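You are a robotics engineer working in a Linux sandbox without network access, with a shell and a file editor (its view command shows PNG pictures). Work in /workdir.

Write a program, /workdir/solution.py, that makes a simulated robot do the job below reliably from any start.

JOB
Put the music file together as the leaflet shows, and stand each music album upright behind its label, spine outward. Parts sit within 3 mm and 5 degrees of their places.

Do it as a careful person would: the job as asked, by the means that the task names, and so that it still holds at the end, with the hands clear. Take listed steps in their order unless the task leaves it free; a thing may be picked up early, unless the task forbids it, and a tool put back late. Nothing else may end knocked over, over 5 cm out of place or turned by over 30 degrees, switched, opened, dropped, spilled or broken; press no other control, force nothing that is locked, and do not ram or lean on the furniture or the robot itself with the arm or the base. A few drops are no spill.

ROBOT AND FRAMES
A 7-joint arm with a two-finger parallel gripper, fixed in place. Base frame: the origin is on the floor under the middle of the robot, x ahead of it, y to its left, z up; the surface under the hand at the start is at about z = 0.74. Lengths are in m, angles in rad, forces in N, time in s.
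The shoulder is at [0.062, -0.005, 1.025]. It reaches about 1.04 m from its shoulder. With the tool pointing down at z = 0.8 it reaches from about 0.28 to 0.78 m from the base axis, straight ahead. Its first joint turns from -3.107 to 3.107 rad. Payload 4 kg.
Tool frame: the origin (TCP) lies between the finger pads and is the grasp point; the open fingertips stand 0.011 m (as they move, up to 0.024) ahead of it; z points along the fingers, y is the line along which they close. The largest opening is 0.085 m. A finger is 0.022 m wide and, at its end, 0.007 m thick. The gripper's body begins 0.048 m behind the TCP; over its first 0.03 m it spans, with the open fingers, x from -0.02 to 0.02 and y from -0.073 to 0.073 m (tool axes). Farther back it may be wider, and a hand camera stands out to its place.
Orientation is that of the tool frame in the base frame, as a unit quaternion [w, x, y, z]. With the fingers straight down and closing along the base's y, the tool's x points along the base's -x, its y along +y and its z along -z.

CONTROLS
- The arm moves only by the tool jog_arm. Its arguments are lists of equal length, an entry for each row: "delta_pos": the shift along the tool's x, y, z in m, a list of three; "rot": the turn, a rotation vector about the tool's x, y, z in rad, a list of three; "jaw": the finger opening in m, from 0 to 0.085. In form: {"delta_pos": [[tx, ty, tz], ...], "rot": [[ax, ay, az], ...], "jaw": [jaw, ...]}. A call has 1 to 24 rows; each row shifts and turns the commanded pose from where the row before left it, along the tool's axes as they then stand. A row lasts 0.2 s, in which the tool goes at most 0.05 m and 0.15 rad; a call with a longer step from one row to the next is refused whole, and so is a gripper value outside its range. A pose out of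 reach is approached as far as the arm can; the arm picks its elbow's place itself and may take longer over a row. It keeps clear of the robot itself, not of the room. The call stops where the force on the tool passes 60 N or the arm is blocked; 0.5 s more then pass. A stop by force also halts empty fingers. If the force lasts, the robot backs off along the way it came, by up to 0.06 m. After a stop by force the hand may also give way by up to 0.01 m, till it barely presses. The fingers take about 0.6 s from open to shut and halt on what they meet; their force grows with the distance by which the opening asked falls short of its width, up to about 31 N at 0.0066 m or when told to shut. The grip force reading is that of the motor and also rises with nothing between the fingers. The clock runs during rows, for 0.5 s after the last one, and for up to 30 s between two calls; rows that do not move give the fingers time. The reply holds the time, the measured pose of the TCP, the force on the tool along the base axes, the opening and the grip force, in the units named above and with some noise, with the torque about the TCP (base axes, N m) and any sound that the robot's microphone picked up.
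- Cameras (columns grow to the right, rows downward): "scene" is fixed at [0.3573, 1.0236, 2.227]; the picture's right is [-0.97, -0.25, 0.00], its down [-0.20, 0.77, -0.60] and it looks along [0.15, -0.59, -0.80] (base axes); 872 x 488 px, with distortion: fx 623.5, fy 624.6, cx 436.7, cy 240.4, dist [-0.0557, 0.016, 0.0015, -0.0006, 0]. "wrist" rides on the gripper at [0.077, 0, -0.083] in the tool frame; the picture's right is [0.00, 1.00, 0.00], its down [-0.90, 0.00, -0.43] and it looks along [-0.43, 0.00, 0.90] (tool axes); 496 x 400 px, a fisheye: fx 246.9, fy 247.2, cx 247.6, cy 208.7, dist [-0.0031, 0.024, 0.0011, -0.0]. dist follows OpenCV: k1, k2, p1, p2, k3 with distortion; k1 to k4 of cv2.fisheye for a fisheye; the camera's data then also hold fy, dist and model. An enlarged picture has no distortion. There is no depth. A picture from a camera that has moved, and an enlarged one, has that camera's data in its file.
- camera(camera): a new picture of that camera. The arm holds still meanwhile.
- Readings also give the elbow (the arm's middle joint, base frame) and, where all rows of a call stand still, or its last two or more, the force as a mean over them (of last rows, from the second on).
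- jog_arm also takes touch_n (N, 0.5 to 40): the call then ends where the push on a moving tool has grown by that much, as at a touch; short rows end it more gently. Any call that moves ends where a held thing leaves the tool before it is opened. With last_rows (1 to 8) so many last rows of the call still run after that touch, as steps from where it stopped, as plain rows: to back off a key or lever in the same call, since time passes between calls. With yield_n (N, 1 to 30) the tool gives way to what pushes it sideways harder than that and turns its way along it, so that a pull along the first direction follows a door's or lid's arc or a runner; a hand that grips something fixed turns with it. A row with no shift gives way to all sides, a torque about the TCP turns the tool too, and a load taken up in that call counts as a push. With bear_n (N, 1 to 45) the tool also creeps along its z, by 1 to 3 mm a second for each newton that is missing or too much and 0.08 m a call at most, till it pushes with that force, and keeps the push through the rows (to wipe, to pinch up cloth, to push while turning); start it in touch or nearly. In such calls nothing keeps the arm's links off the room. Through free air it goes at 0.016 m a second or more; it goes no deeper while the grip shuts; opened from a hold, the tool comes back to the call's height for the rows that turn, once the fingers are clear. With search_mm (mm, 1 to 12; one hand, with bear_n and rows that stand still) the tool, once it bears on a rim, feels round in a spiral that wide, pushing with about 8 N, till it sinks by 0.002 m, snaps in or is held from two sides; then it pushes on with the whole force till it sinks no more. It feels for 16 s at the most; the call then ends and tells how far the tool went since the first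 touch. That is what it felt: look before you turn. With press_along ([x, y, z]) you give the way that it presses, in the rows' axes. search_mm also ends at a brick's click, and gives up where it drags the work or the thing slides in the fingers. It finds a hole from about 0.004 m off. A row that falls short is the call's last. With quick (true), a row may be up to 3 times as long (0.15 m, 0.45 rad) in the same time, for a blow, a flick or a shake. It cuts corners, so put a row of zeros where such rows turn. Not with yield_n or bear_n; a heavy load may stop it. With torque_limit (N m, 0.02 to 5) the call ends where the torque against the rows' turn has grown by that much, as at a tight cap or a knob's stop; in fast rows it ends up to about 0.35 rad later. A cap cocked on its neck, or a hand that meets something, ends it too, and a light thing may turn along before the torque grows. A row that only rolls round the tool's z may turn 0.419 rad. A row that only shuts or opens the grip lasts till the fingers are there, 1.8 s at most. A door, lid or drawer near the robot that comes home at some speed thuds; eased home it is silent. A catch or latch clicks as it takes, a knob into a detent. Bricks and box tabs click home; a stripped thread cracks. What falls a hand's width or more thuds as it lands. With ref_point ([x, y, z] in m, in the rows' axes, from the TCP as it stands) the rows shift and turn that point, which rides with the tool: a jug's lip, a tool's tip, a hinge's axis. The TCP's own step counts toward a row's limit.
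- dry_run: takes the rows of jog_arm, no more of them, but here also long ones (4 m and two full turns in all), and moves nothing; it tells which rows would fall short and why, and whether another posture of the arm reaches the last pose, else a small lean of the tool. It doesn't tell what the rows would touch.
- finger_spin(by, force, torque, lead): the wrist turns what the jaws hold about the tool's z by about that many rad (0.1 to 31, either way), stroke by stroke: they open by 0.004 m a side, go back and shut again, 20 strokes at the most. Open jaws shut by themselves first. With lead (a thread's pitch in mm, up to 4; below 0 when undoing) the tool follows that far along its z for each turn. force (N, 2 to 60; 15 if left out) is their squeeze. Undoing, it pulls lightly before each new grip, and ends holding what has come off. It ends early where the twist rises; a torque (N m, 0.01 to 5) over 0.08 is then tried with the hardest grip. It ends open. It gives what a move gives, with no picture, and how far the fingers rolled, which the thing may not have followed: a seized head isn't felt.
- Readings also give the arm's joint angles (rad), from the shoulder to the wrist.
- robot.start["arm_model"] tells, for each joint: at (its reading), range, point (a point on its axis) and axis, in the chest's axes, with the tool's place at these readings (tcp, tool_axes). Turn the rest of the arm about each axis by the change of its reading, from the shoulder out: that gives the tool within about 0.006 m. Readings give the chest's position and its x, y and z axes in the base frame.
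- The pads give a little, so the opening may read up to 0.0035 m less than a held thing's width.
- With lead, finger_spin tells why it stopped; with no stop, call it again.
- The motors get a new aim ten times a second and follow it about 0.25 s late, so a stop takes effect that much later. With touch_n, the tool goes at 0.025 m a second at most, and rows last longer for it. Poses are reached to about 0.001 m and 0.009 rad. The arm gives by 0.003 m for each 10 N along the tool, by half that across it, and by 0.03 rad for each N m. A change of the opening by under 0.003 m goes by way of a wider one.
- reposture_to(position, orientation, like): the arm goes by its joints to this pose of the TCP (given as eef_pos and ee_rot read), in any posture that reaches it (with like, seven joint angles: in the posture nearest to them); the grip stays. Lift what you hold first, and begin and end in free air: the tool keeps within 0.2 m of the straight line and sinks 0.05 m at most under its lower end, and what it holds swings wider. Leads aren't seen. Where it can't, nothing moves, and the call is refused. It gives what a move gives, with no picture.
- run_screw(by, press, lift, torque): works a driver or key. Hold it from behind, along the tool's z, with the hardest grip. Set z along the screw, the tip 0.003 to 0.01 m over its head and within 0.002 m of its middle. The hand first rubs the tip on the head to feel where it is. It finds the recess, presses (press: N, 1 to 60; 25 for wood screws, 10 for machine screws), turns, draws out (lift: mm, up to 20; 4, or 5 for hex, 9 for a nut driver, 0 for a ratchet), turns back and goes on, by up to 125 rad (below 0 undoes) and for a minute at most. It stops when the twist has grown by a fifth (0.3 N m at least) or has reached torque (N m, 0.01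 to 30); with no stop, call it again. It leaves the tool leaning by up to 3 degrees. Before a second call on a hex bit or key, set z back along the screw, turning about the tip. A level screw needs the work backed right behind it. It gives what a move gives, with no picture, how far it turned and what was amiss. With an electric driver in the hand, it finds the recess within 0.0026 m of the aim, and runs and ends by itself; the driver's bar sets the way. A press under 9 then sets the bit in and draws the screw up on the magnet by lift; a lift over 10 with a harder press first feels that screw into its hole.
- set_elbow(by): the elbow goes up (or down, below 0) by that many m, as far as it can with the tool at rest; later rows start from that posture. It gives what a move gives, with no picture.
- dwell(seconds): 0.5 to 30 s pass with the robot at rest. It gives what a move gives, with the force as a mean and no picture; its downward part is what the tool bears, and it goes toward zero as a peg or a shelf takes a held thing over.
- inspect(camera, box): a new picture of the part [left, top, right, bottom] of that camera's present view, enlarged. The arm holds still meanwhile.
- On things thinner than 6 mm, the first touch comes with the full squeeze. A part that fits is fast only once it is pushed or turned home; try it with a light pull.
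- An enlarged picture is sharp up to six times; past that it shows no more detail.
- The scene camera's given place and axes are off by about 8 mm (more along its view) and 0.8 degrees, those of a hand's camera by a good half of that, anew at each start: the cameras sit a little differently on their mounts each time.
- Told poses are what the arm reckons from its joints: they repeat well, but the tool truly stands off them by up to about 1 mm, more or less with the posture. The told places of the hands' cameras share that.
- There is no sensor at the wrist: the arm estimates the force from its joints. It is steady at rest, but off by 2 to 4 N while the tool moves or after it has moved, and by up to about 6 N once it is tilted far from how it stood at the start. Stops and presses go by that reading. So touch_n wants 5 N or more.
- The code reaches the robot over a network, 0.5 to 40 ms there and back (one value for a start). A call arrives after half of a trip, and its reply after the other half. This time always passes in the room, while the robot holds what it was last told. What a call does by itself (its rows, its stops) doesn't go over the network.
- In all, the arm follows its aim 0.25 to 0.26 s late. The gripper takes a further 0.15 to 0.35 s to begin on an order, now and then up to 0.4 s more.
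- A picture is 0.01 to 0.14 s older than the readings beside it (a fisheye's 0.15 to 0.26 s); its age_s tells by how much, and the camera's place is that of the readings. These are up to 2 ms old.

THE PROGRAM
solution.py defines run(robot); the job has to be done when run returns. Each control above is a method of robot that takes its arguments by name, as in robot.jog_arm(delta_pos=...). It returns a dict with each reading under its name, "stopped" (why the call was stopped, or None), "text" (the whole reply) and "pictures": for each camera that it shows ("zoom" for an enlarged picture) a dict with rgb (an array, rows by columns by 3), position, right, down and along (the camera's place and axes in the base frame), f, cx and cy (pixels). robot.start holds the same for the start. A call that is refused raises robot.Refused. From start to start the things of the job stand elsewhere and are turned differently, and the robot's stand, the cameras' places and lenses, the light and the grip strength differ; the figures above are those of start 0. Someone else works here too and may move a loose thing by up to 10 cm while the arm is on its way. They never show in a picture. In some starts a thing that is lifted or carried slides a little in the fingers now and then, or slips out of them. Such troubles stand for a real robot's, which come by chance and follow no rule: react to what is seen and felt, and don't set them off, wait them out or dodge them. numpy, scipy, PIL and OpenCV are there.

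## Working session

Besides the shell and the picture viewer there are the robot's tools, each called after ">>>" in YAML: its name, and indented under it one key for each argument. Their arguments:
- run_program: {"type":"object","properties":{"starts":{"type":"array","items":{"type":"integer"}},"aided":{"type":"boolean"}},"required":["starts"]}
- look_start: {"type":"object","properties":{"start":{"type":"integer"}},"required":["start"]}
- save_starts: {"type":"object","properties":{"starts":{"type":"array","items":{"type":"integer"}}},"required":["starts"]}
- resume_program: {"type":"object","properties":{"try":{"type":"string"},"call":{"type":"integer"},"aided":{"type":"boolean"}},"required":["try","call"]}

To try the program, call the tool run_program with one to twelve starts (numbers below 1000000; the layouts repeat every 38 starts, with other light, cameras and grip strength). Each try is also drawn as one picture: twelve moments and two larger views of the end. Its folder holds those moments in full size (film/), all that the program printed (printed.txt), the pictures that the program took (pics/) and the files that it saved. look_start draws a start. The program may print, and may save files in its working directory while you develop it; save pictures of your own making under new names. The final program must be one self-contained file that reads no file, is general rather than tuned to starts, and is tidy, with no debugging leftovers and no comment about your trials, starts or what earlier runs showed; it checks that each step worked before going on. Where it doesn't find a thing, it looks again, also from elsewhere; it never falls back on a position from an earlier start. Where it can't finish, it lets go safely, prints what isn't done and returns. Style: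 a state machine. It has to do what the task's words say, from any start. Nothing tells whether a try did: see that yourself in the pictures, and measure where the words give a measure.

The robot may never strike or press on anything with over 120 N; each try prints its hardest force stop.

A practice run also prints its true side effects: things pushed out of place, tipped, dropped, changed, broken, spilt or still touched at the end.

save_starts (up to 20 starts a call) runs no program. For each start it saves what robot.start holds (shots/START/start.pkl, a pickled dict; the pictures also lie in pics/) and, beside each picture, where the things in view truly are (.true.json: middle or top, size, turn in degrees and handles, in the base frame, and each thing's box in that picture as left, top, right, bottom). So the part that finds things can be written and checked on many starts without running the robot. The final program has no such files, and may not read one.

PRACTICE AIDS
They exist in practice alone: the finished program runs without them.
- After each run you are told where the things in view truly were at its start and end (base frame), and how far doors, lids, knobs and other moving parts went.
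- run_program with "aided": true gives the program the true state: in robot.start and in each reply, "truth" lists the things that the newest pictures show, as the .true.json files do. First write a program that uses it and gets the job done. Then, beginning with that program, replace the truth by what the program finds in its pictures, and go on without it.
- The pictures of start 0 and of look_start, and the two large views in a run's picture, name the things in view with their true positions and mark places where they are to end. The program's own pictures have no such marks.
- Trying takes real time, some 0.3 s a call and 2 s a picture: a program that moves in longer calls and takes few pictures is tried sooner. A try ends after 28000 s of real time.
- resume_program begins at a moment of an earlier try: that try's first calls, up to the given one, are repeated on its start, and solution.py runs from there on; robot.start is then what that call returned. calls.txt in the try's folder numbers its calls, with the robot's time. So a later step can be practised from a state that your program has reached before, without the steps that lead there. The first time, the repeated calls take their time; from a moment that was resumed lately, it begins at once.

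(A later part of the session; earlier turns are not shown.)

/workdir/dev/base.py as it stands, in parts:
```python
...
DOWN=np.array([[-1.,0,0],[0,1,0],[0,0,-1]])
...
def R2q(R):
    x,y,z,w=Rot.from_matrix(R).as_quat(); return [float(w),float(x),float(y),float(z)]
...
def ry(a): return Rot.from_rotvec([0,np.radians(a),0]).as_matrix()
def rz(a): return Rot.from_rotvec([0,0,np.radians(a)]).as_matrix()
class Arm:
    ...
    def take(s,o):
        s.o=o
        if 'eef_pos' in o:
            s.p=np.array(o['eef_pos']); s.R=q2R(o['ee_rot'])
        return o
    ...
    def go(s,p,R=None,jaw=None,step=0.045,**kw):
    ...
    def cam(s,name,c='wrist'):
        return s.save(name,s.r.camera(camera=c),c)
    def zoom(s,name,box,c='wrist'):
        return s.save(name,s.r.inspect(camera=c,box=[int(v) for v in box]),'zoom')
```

>>> run_program:
  starts: [0]
  aided: true

```text
start 0: the program ran to its end; ended at 6 s after 9 calls; force stops 0; side effects: none; picture: runs/004_start0/film.png
truly, at the start (base frame, m): mirror panel middle [0.635, 0.338, 0.833], turned 0.0 degrees; file divider middle [0.635, 0.299, 0.815], turned -90.0 degrees; file divider middle [0.635, 0.259, 0.815], turned -90.0 degrees; file divider middle [0.635, 0.219, 0.815], turned -90.0 degrees; file divider middle [0.635, 0.179, 0.815], turned -90.0 degrees; file label middle [0.47, 0.212, 0.784], turned -90.0 degrees; music album middle [0.605, -0.265, 0.827], turned -90.0 degrees; file label middle [0.47, 0.356, 0.784], turned -90.0 degrees; music album middle [0.605, -0.357, 0.827], turned -90.0 degrees; file label middle [0.47, 0.164, 0.784], turned -90.0 degrees; music album middle [0.605, -0.219, 0.827], turned -90.0 degrees; file label middle [0.47, 0.308, 0.784],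 turned -90.0 degrees; music album middle [0.605, -0.311, 0.827], turned -90.0 degrees; file label middle [0.47, 0.26, 0.784], turned -90.0 degrees; music album middle [0.605, -0.173, 0.827], turned -90.0 degrees; music file middle [0.624, 0.0, 0.818], turned -90.0 degrees
truly, at the end (base frame, m): mirror panel middle [0.635, 0.338, 0.833], turned 0.0 degrees; file divider middle [0.635, 0.299, 0.815], turned -90.0 degrees; file divider middle [0.635, 0.259, 0.815], turned -90.0 degrees; file divider middle [0.635, 0.219, 0.815], turned -90.0 degrees; file divider middle [0.635, 0.179, 0.815], turned -90.0 degrees; file label middle [0.47, 0.212, 0.784], turned -90.0 degrees; music album middle [0.605, -0.265, 0.827], turned -90.0 degrees; file label middle [0.47, 0.356, 0.784], turned -90.0 degrees; music album middle [0.605, -0.357, 0.827], turned -90.0 degrees; file label middle [0.47, 0.164, 0.784], turned -90.0 degrees; music album middle [0.605, -0.219, 0.827], turned -90.0 degrees; file label middle [0.47, 0.308, 0.784], turned -90.0 degrees; music album middle [0.605, -0.311, 0.827], turned -90.0 degrees; file label middle [0.47, 0.26, 0.784], turned -90.0 degrees; music album middle [0.605, -0.173, 0.827], turned -90.0 degrees; music file middle [0.624, 0.0, 0.818], turned -90.0 degrees
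go [0.62 0.   1.15] err mm [-0.4 -0.1  0.1] deg [ 0.   -0.05  0.  ] F [-0.5, -0.1, 0.2] w 0.0853 j [0.602, 0.047, 0.641, 1.843, -0.126, 0.391, -3.023]
t: 2.2
eef_pos: [0.6196, -0.0001, 1.1501]
ee_rot: [0.423, 0.0, 0.906, 0.0]
contact_force: [-0.5, -0.1, 0.2]
moment: [0.06, 0.01, -0.16]
gripper_width: 0.0853
grip_force: 0.0
joint angles: [0.602, 0.047, 0.641, 1.843, -0.126, 0.391, -3.023]
elbow: [0.083, 0.0079, 1.4451]
joints allow a turn about the tool's z of: [0.0, -6.109]
chest position: [0.0001, -0.0, 1.0249]
chest axes: [[1.0, 0.0, 0.0], [0.0, 1.0, 0.0], [0.0, 0.0, 1.0]]
dict_keys(['stopped', 'text', 't', 'eef_pos', 'ee_rot', 'contact_force', 'moment', 'gripper_width', 'grip_force', 'joint angles', 'elbow', "joints allow a turn about the tool's z of", 'chest position', 'chest axes', 'truth', 'pictures']) dict_keys([])
{'position': array([5.0620e-01, 6.0000e-04, 1.1446e+00]), 'right': array([ 0.0014,  1.    , -0.0025]), 'down': array([0.2498, 0.002 , 0.9683]), 'along': array([ 0.9683, -0.0019, -0.2498]), 'f': 295.2, 'cx': 242.6, 'cy': 337.5, 'age_s': 0.229, 'rgb': (496, 496, 3)}
go [0.66 0.   1.  ] err mm [ 0.6 -0.6 -0.5] deg [-0.1  -0.13 -0.4 ] F [-1.0, -1.6, -0.8] w 0.0853 j [0.312, 0.365, 0.417, 1.852, -0.583, 0.291, -2.615]
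go [0.55 0.   1.05] err mm [ 0.  -0.2  0.5] deg [0.34 0.   0.23] F [0.2, -0.5, -0.5] w 0.0853 j [0.365, 0.473, 0.618, 1.293, -0.274, 1.457, -2.908]
```

```bash
cd /workdir; ls runs/004_start0 runs/004_start0/*/; cat runs/004_start0/calls.txt; cd runs/004_start0; python3 - <<'E'
import cv2,numpy as np
a=[cv2.imread(n+'.png') for n in ('leaf','leaf2','file')]
b=[cv2.imread(n+'.png') for n in ('leafz','leaf2z','filez')]
print([x.shape for x in b])
cv2.imwrite('/workdir/pics/m1.png',np.vstack([np.hstack(a),np.hstack(b)]))
E
```

```text
runs/004_start0:
calls.txt
file.pkl
file.png
filez.pkl
filez.png
film
film.png
leaf.pkl
leaf.png
leaf2.pkl
leaf2.png
leaf2z.pkl
leaf2z.png
leafz.pkl
leafz.png
pics
printed.txt
solution.py

runs/004_start0/film/:
00_0s.png
01_0s.png
02_0s.png
03_5s.png
04_5s.png
05_5s.png
06_5s.png
07_5s.png
08_5s.png
09_6s.png
10_6s.png
11_6s.png

runs/004_start0/pics/:
000_scene.json
000_scene.png
000_wrist.json
000_wrist.png
002_wrist.json
002_wrist.png
003_zoom.json
003_zoom.png
005_wrist.json
005_wrist.png
006_zoom.json
006_zoom.png
009_wrist.json
009_wrist.png
010_zoom.json
010_zoom.png
1 2.2 s jog_arm
2 2.2 s camera
3 2.3 s inspect
4 3.6 s jog_arm
5 3.6 s camera
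6 3.7 s inspect
7 5.5 s jog_arm
8 5.5 s camera
9 5.5 s inspect
[(496, 496, 3), (496, 496, 3), (496, 496, 3)]
```

View /workdir/pics/m1.png

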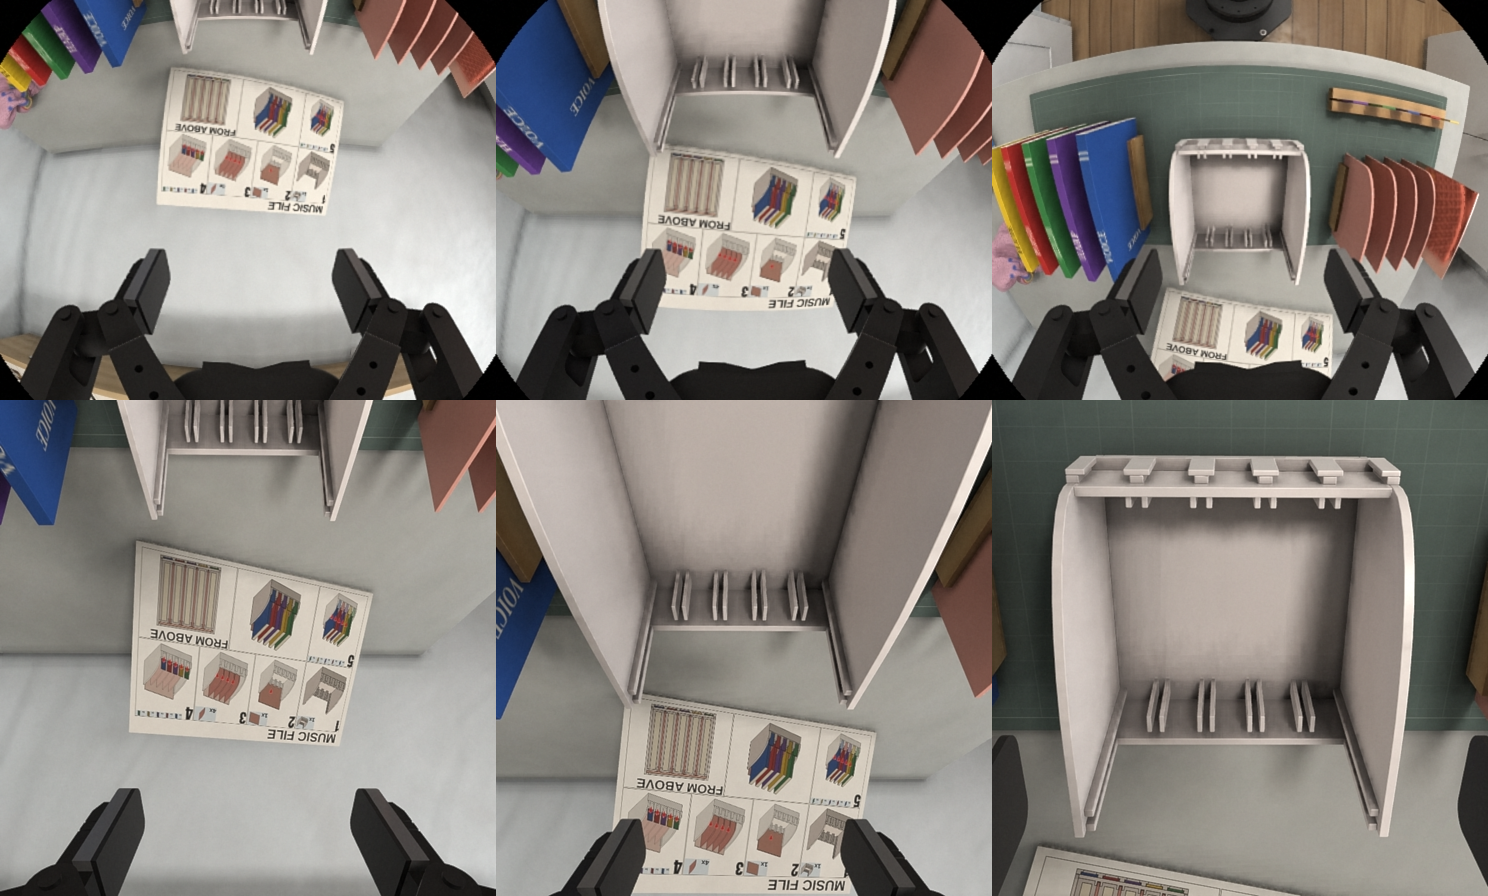

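View /workdir/runs/004_start0/film.png

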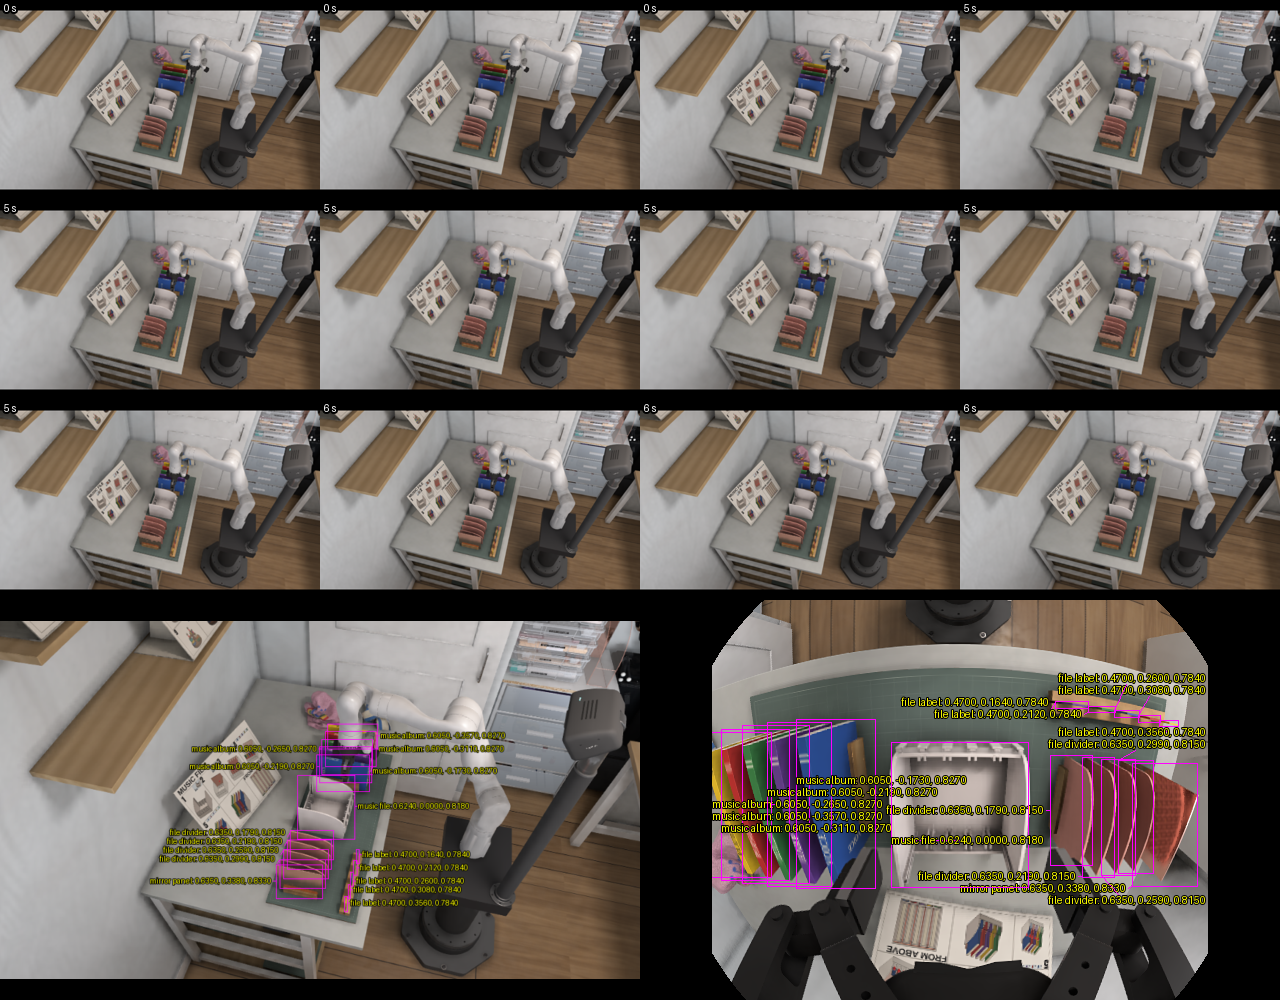

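```bash
cd /workdir; cat dev/base.py - > solution.py <<'E'
def run(robot):
    a=Arm(robot)
    o=a.go([0.66,0,1.08],ry(-40)@DOWN)
    a.go([0.76,0,1.03],ry(-35)@DOWN)
    a.cam('leaf')
    k=0
    for r in (30,120):
      for c in (100,200,300):
        a.zoom('lz%d'%k,[c-10,r,c+110,r+120]);k+=1
    a.go([0.55,0.0,1.1],DOWN)
    a.go([0.55,0.26,1.05],DOWN)
    a.cam('div')
    a.zoom('divz',[160,130,340,310])
    a.go([0.45,0.26,0.92],DOWN)
    a.cam('lab')
    a.zoom('labz',[130,100,370,340])
E
```

```text
(no output)
```

>>> run_program:
  starts: [0]
  aided: true

```text
start 0: the program ran to its end; ended at 11 s after 16 calls; force stops 0; side effects: none; picture: runs/005_start0/film.png
truly, at the start (base frame, m): mirror panel middle [0.635, 0.338, 0.833], turned 0.0 degrees; file divider middle [0.635, 0.299, 0.815], turned -90.0 degrees; file divider middle [0.635, 0.259, 0.815], turned -90.0 degrees; file divider middle [0.635, 0.219, 0.815], turned -90.0 degrees; file divider middle [0.635, 0.179, 0.815], turned -90.0 degrees; file label middle [0.47, 0.212, 0.784], turned -90.0 degrees; music album middle [0.605, -0.265, 0.827], turned -90.0 degrees; file label middle [0.47, 0.356, 0.784], turned -90.0 degrees; music album middle [0.605, -0.357, 0.827], turned -90.0 degrees; file label middle [0.47, 0.164, 0.784], turned -90.0 degrees; music album middle [0.605, -0.219, 0.827], turned -90.0 degrees; file label middle [0.47, 0.308, 0.784], turned -90.0 degrees; music album middle [0.605, -0.311, 0.827], turned -90.0 degrees; file label middle [0.47, 0.26, 0.784], turned -90.0 degrees; music album middle [0.605, -0.173, 0.827], turned -90.0 degrees; music file middle [0.624, 0.0, 0.818], turned -90.0 degrees
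truly, at the end (base frame, m): mirror panel middle [0.635, 0.338, 0.833], turned 0.0 degrees; file divider middle [0.635, 0.299, 0.815], turned -90.0 degrees; file divider middle [0.635, 0.259, 0.815], turned -90.0 degrees; file divider middle [0.635, 0.219, 0.815], turned -90.0 degrees; file divider middle [0.635, 0.179, 0.815], turned -90.0 degrees; file label middle [0.47, 0.212, 0.784], turned -90.0 degrees; music album middle [0.605, -0.265, 0.827], turned -90.0 degrees; file label middle [0.47, 0.356, 0.784], turned -90.0 degrees; music album middle [0.605, -0.357, 0.827], turned -90.0 degrees; file label middle [0.47, 0.164, 0.784], turned -90.0 degrees; music album middle [0.605, -0.219, 0.827], turned -90.0 degrees; file label middle [0.47, 0.308, 0.784], turned -90.0 degrees; music album middle [0.605, -0.311, 0.827], turned -90.0 degrees; file label middle [0.47, 0.26, 0.784], turned -90.0 degrees; music album middle [0.605, -0.173, 0.827], turned -90.0 degrees; label strip middle [0.47, 0.26, 0.757], turned 0.0 degrees
go [0.66 0.   1.08] err mm [ 0.2  0.1 -0.3] deg [-0.24  0.48 -0.33] F [-1.1, -0.7, -1.5] w 0.0853 j [0.496, 0.291, 0.651, 1.691, -0.415, 0.553, -2.793]
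go [0.76 0.   1.03] err mm [-0.1  0.9  1.4] deg [ 0.41 -0.53  0.61] F [-1.3, 0.1, -1.0] w 0.0853 j [0.318, 0.59, 0.565, 1.351, -0.564, 0.703, -2.735]
go [0.55 0.   1.1 ] err mm [ 0.9  1.3 -0.9] deg [-0.11  0.   -0.34] F [0.4, 0.4, -0.5] w 0.0853 j [0.386, 0.473, 0.684, 1.15, -0.291, 1.613, -2.918]
go [0.55 0.26 1.05] err mm [-0.3 -1.6  0.9] deg [-0.11  0.    0.  ] F [-0.4, 0.6, -1.0] w 0.0853 j [1.016, 0.909, 1.513, 1.03, -0.96, 1.852, -3.06]
go [0.45 0.26 0.92] err mm [-0.8  1.3 -0.9] deg [-0.23  0.    0.  ] F [-0.8, -0.4, -1.2] w 0.0853 j [1.358, 0.986, 1.559, 1.655, -0.986, 1.513, -2.864]
```

```bash
cd /workdir/runs/005_start0; python3 - <<'E'
import cv2,numpy as np
a=[cv2.imread('lz%d.png'%k) for k in range(6)]
m=np.vstack([np.hstack(a[:3]),np.hstack(a[3:])])[::-1,::-1]
cv2.imwrite('/workdir/pics/m1.png',m)
b=[cv2.imread(n+'.png') for n in ('divz','labz')]
cv2.imwrite('/workdir/pics/m2.png',cv2.resize(np.hstack(b),None,fx=1.6,fy=1.6,interpolation=cv2.INTER_CUBIC))
E
```

```text
(no output)
```

View /workdir/pics/m1.png

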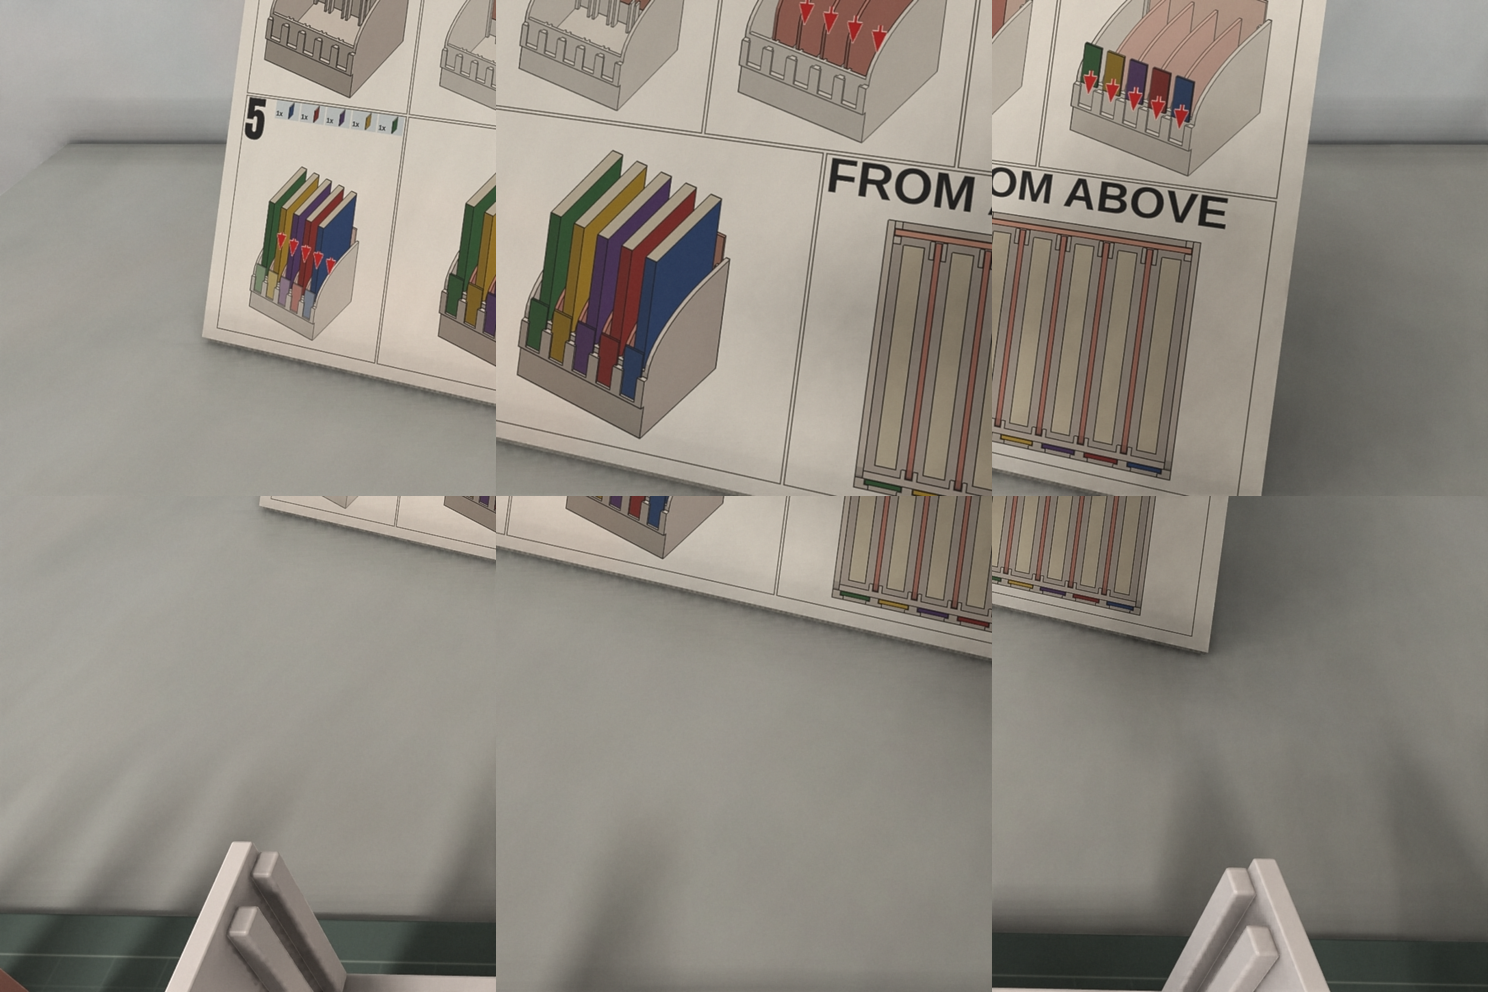

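View /workdir/pics/m2.png

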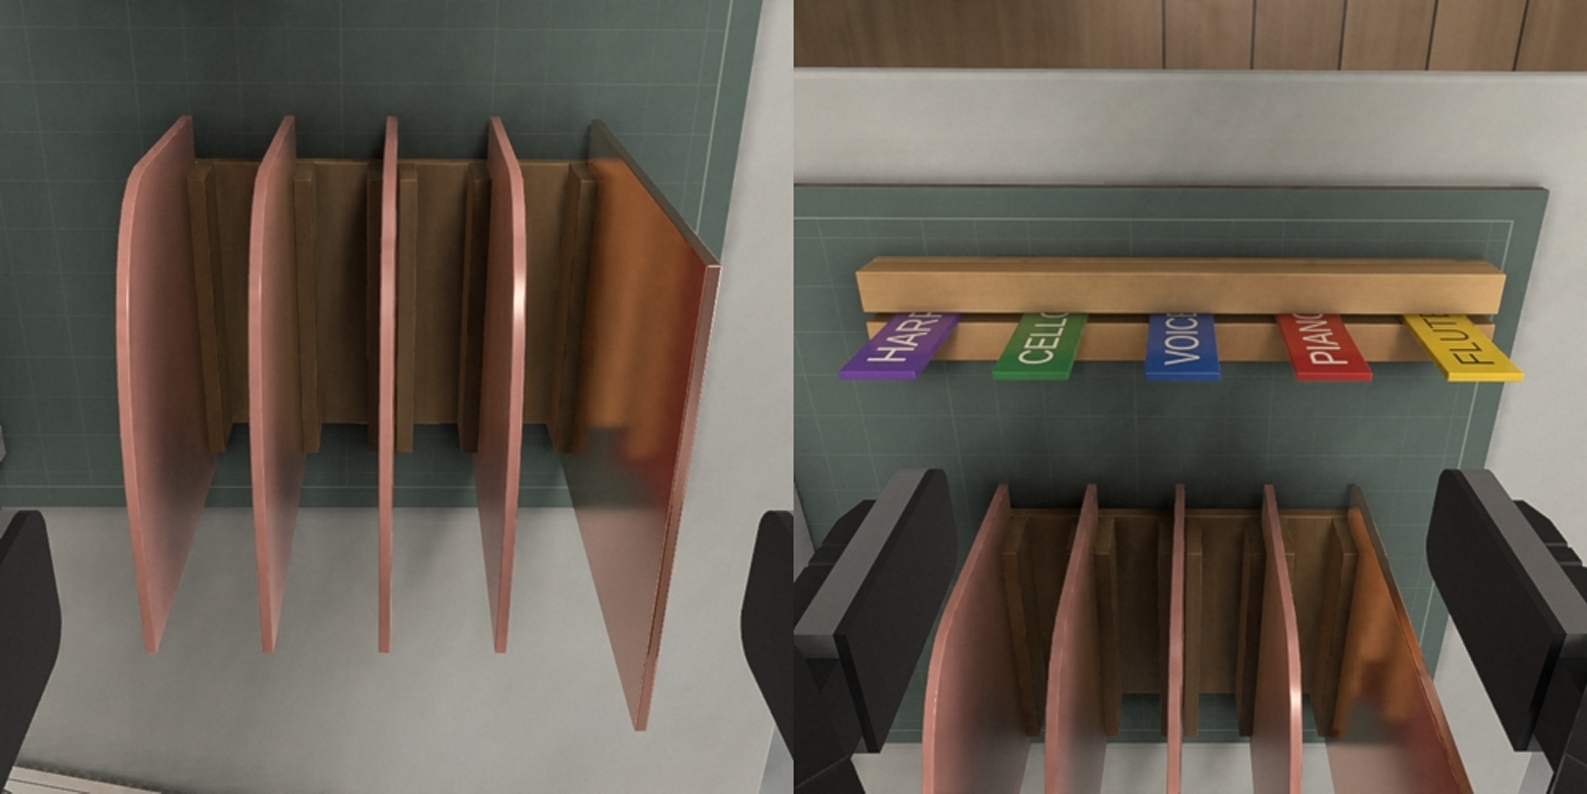

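```bash
cd /workdir; cat >> dev/base.py <<'E'
FLIP=rz(180)@DOWN
CAMP=np.array([0.077,0,-0.083]); CAMZ=np.array([-0.431,0,0.902])
def fish_proj(pc,X):
    d=np.array(X,float)-pc['position']; x,y,z=d@pc['right'],d@pc['down'],d@pc['along']
    r=np.hypot(x,y); th=np.arctan2(r,z); k=pc['dist']
    td=th*(1+k[0]*th**2+k[1]*th**4+k[2]*th**6+k[3]*th**8)
    return np.array([pc['cx']+pc['f']*td*x/(r+1e-12),pc['cy']+pc['fy']*td*y/(r+1e-12)])
def zoom_at(a,name,X,half):
    pc=dict(a.r.start['pictures']['wrist'])
    pc['position']=a.p+a.R@CAMP; pc['along']=a.R@CAMZ; pc['right']=a.R[:,1]; pc['down']=np.cross(pc['along'],pc['right'])
    u,v=fish_proj(pc,X)
    u=np.clip(u,half,496-half); v=np.clip(v,half,400-half)
    return a.zoom(name,[u-half,v-half,u+half,v+half])
def repo(a,p,R,like=None):
    kw={} if like is None else dict(like=like)
    o=a.take(a.r.reposture_to(position=[float(v) for v in p],orientation=R2q(R),**kw))
    print('repo',np.round(a.p,4),o['joint angles'],o['t'],o['stopped'])
    return o
E
cat dev/base.py - > solution.py <<'E'
def run(robot):
    a=Arm(robot)
    a.go([0.53,0,1.1],DOWN)
    a.go([0.60,0,1.0],DOWN)
    zoom_at(a,'A0',[0.62,0,0.8],100)
    zoom_at(a,'A1',[0.54,0.05,0.8],42)
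    zoom_at(a,'A2',[0.54,-0.05,0.8],42)
    a.go([0.62,0.0,0.93],DOWN)
    zoom_at(a,'B0',[0.545,0.05,0.8],45)
    zoom_at(a,'B1',[0.545,0.0,0.8],45)
    a.go([0.62,0.0,1.0],DOWN)
    a.go([0.46,0.0,0.95],DOWN)
    a.go([0.46,0.0,0.86],ry(-20)@DOWN)
    zoom_at(a,'C0',[0.56,0.0,0.8],130)
    zoom_at(a,'C1',[0.535,0.05,0.79],55)
    a.go([0.5,0.0,1.1],DOWN)
    repo(a,[0.55,0,1.1],FLIP,[0,0.3,0,1.4,0,1.4,0])
    a.go([0.62,0,1.0],FLIP)
    zoom_at(a,'D0',[0.63,0,0.8],110)
    zoom_at(a,'D1',[0.705,0.06,0.85],55)
    zoom_at(a,'D2',[0.705,-0.06,0.85],55)
    zoom_at(a,'D3',[0.70,0.0,0.8],50)
    zoom_at(a,'D4',[0.545,0.04,0.79],42)
    a.go([0.62,0,0.92],FLIP)
    zoom_at(a,'E1',[0.705,0.075,0.87],45)
    zoom_at(a,'E2',[0.70,0.03,0.8],45)
    a.go([0.62,0,1.1],FLIP)
    a.go([0.72,0,1.05],ry(-75)@FLIP)
    a.cam('L')
    zoom_at(a,'L0',[0.97,0.06,0.87],110)
    zoom_at(a,'L1',[0.99,0.16,0.92],55)
    zoom_at(a,'L2',[0.99,0.06,0.92],55)
    zoom_at(a,'L3',[0.99,-0.04,0.92],55)
    a.go([0.55,0,1.1],FLIP)
    a.go([0.55,0.3,1.1],FLIP)
    a.go([0.58,0.42,1.0],FLIP)
    zoom_at(a,'M0',[0.635,0.33,0.83],110)
    a.go([0.55,0.3,1.1],FLIP)
    a.go([0.55,-0.26,1.1],FLIP)
    zoom_at(a,'N0',[0.6,-0.26,0.85],130)
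E
```

```text
(no output)
```

>>> run_program:
  starts: [0]

```text
start 0: the program ran to its end; ended at 39 s after 38 calls; force stops 0; side effects: none; picture: runs/006_start0/film.png
truly, at the start (base frame, m): mirror panel middle [0.635, 0.338, 0.833], turned 0.0 degrees; file divider middle [0.635, 0.299, 0.815], turned -90.0 degrees; file divider middle [0.635, 0.259, 0.815], turned -90.0 degrees; file divider middle [0.635, 0.219, 0.815], turned -90.0 degrees; file divider middle [0.635, 0.179, 0.815], turned -90.0 degrees; file label middle [0.47, 0.212, 0.784], turned -90.0 degrees; music album middle [0.605, -0.265, 0.827], turned -90.0 degrees; file label middle [0.47, 0.356, 0.784], turned -90.0 degrees; music album middle [0.605, -0.357, 0.827], turned -90.0 degrees; file label middle [0.47, 0.164, 0.784], turned -90.0 degrees; music album middle [0.605, -0.219, 0.827], turned -90.0 degrees; file label middle [0.47, 0.308, 0.784], turned -90.0 degrees; music album middle [0.605, -0.311, 0.827], turned -90.0 degrees; file label middle [0.47, 0.26, 0.784], turned -90.0 degrees; music album middle [0.605, -0.173, 0.827], turned -90.0 degrees; music file middle [0.624, 0.0, 0.818], turned -90.0 degrees
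truly, at the end (base frame, m): mirror panel middle [0.635, 0.338, 0.833], turned 0.0 degrees; file divider middle [0.635, 0.299, 0.815], turned -90.0 degrees; file divider middle [0.635, 0.259, 0.815], turned -90.0 degrees; file divider middle [0.635, 0.219, 0.815], turned -90.0 degrees; file divider middle [0.635, 0.179, 0.815], turned -90.0 degrees; file label middle [0.47, 0.212, 0.784], turned -90.0 degrees; music album middle [0.605, -0.265, 0.827], turned -90.0 degrees; file label middle [0.47, 0.356, 0.784], turned -90.0 degrees; music album middle [0.605, -0.357, 0.827], turned -90.0 degrees; file label middle [0.47, 0.164, 0.784], turned -90.0 degrees; music album middle [0.605, -0.219, 0.827], turned -90.0 degrees; file label middle [0.47, 0.308, 0.784], turned -90.0 degrees; music album middle [0.605, -0.311, 0.827], turned -90.0 degrees; file label middle [0.47, 0.26, 0.784], turned -90.0 degrees; music album middle [0.605, -0.173, 0.827], turned -90.0 degrees; book block middle [0.605, -0.265, 0.772], turned -90.0 degrees
go [0.53 0.   1.1 ] err mm [-0.1 -0.3 -0.5] deg [-0.34  0.11 -0.11] F [-0.4, -1.4, -1.6] w 0.0853 j [0.436, 0.424, 0.723, 1.23, -0.271, 1.585, -2.906]
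go [0.6 0.  1. ] err mm [0.3 0.8 0.9] deg [-0.11  0.11  0.  ] F [1.0, -0.5, 0.0] w 0.0853 j [0.351, 0.639, 0.675, 1.21, -0.386, 1.421, -2.861]
go [0.62 0.   0.93] err mm [-0.3  0.7  0. ] deg [ 0.46 -0.11  0.  ] F [-0.5, -0.1, 0.2] w 0.0853 j [0.326, 0.737, 0.644, 1.267, -0.443, 1.276, -2.824]
go [0.62 0.   1.  ] err mm [0.5 0.5 0. ] deg [-0.11 -0.23 -0.11] F [-0.9, -0.1, -1.7] w 0.0853 j [0.325, 0.684, 0.67, 1.126, -0.407, 1.452, -2.868]
go [0.46 0.   0.95] err mm [-1.2 -0.6  0.5] deg [0.23 0.   0.  ] F [-0.2, -0.2, -1.2] w 0.0853 j [0.536, 0.365, 0.73, 1.826, -0.279, 1.056, -2.841]
go [0.46 0.   0.86] err mm [ 0.7 -0.9 -0.1] deg [-0.23  0.3  -0.04] F [-0.1, 0.5, -0.4] w 0.0853 j [0.457, 0.363, 0.583, 2.295, -0.857, 0.281, -2.281]
go [0.5 0.  1.1] err mm [-0.6  0.4  0.4] deg [ 0.23 -0.46  0.11] F [-0.4, -0.5, -0.9] w 0.0853 j [0.623, 0.379, 0.958, 1.353, -0.312, 1.559, -2.838]
repo [5.4990e-01 1.0000e-04 1.1004e+00] [0.133, 0.433, 0.234, 1.134, -0.096, 1.587, 0.073] 18.3 None
go [0.62 0.   1.  ] err mm [ 0.8 -0.1  0.4] deg [-0.   -0.11  0.23] F [1.5, -0.4, -0.2] w 0.0853 j [0.105, 0.639, 0.215, 1.108, -0.131, 1.405, 0.094]
go [0.62 0.   0.92] err mm [ 0.   0.5 -0.2] deg [-0.   -0.23  0.23] F [-1.5, 0.7, -0.5] w 0.0853 j [0.106, 0.693, 0.201, 1.276, -0.138, 1.183, 0.105]
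go [0.62 0.   1.1 ] err mm [-0.4 -0.4  0.1] deg [-0.11 -0.11 -0.34] F [-0.6, -1.3, -1.6] w 0.0853 j [0.082, 0.628, 0.208, 0.806, -0.122, 1.714, 0.065]
go [0.72 0.   1.05] err mm [-0.1  1.  -0.9] deg [ 0.32  0.53 -0.04] F [-0.9, -1.2, 0.6] w 0.0853 j [-0.182, 0.497, -0.239, 2.093, -0.086, -0.745, 0.161]
go [0.55 0.   1.1 ] err mm [ 0.4 -0.6 -0.7] deg [-0.11 -0.23  0.  ] F [-0.4, 0.4, -0.6] w 0.0853 j [0.166, 0.431, 0.29, 1.145, -0.119, 1.578, 0.098]
go [0.55 0.3  1.1 ] err mm [-1.9 -0.1 -0.2] deg [-0.23 -0.34  0.  ] F [-0.4, -1.1, -0.4] w 0.0853 j [0.625, 0.674, 0.201, 0.721, -0.12, 1.754, -0.489]
go [0.58 0.42 1.  ] err mm [0.4 0.1 0.4] deg [0.23 0.23 0.11] F [-0.7, -0.6, -1.1] w 0.0853 j [0.7, 1.037, 0.182, 0.302, -0.166, 1.806, -0.646]
go [0.55 0.3  1.1 ] err mm [-0.6  0.6  0.1] deg [ 0.23 -0.11  0.11] F [-0.8, -0.4, -1.2] w 0.0853 j [0.63, 0.677, 0.23, 0.716, -0.148, 1.756, -0.475]
go [ 0.55 -0.26  1.1 ] err mm [0.  1.1 2.1] deg [-0.11 -0.11  0.11] F [-0.2, -0.2, -0.7] w 0.0853 j [-0.346, 0.618, 0.344, 0.831, -0.199, 1.717, 0.6]
```

```bash
cd /workdir; cat > dev/mont.py <<'E'
import sys,cv2,numpy as np
def mont(files,out,cols=3,scale=1.0,flip=False):
    ims=[]
    for f in files:
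        im=cv2.imread(f) if isinstance(f,str) else f
        if scale!=1: im=cv2.resize(im,None,fx=scale,fy=scale,interpolation=cv2.INTER_CUBIC if scale>1 else cv2.INTER_AREA)
        im=im.copy()
        if isinstance(f,str): cv2.putText(im,f.split('/')[-1][:-4],(3,14),0,0.5,(0,255,255),1)
        ims.append(im)
    H=max(i.shape[0] for i in ims);W=max(i.shape[1] for i in ims)
    rows=(len(ims)+cols-1)//cols
    M=np.zeros((rows*H,cols*W,3),np.uint8)
    for k,i in enumerate(ims): M[k//cols*H:k//cols*H+i.shape[0],k%cols*W:k%cols*W+i.shape[1]]=i
    cv2.imwrite(out,M)
if __name__=='__main__':
    d,out,cols,scale=sys.argv[1:5]
    mont([f'{d}/{n}'+('' if n.endswith('.png') else '.png') for n in sys.argv[5:]],'/workdir/pics/'+out+'.png',int(cols),float(scale))
E
python3 dev/mont.py runs/006_start0 m1 3 1 A0 A1 A2 B0 B1 C0 C1 D0 D1; python3 dev/mont.py runs/006_start0 m2 3 1 D2 D3 D4 E1 E2 M0 N0;  python3 dev/mont.py runs/006_start0 m3 2 1.3 L0 L1 L2 L3
```

```text
(no output)
```

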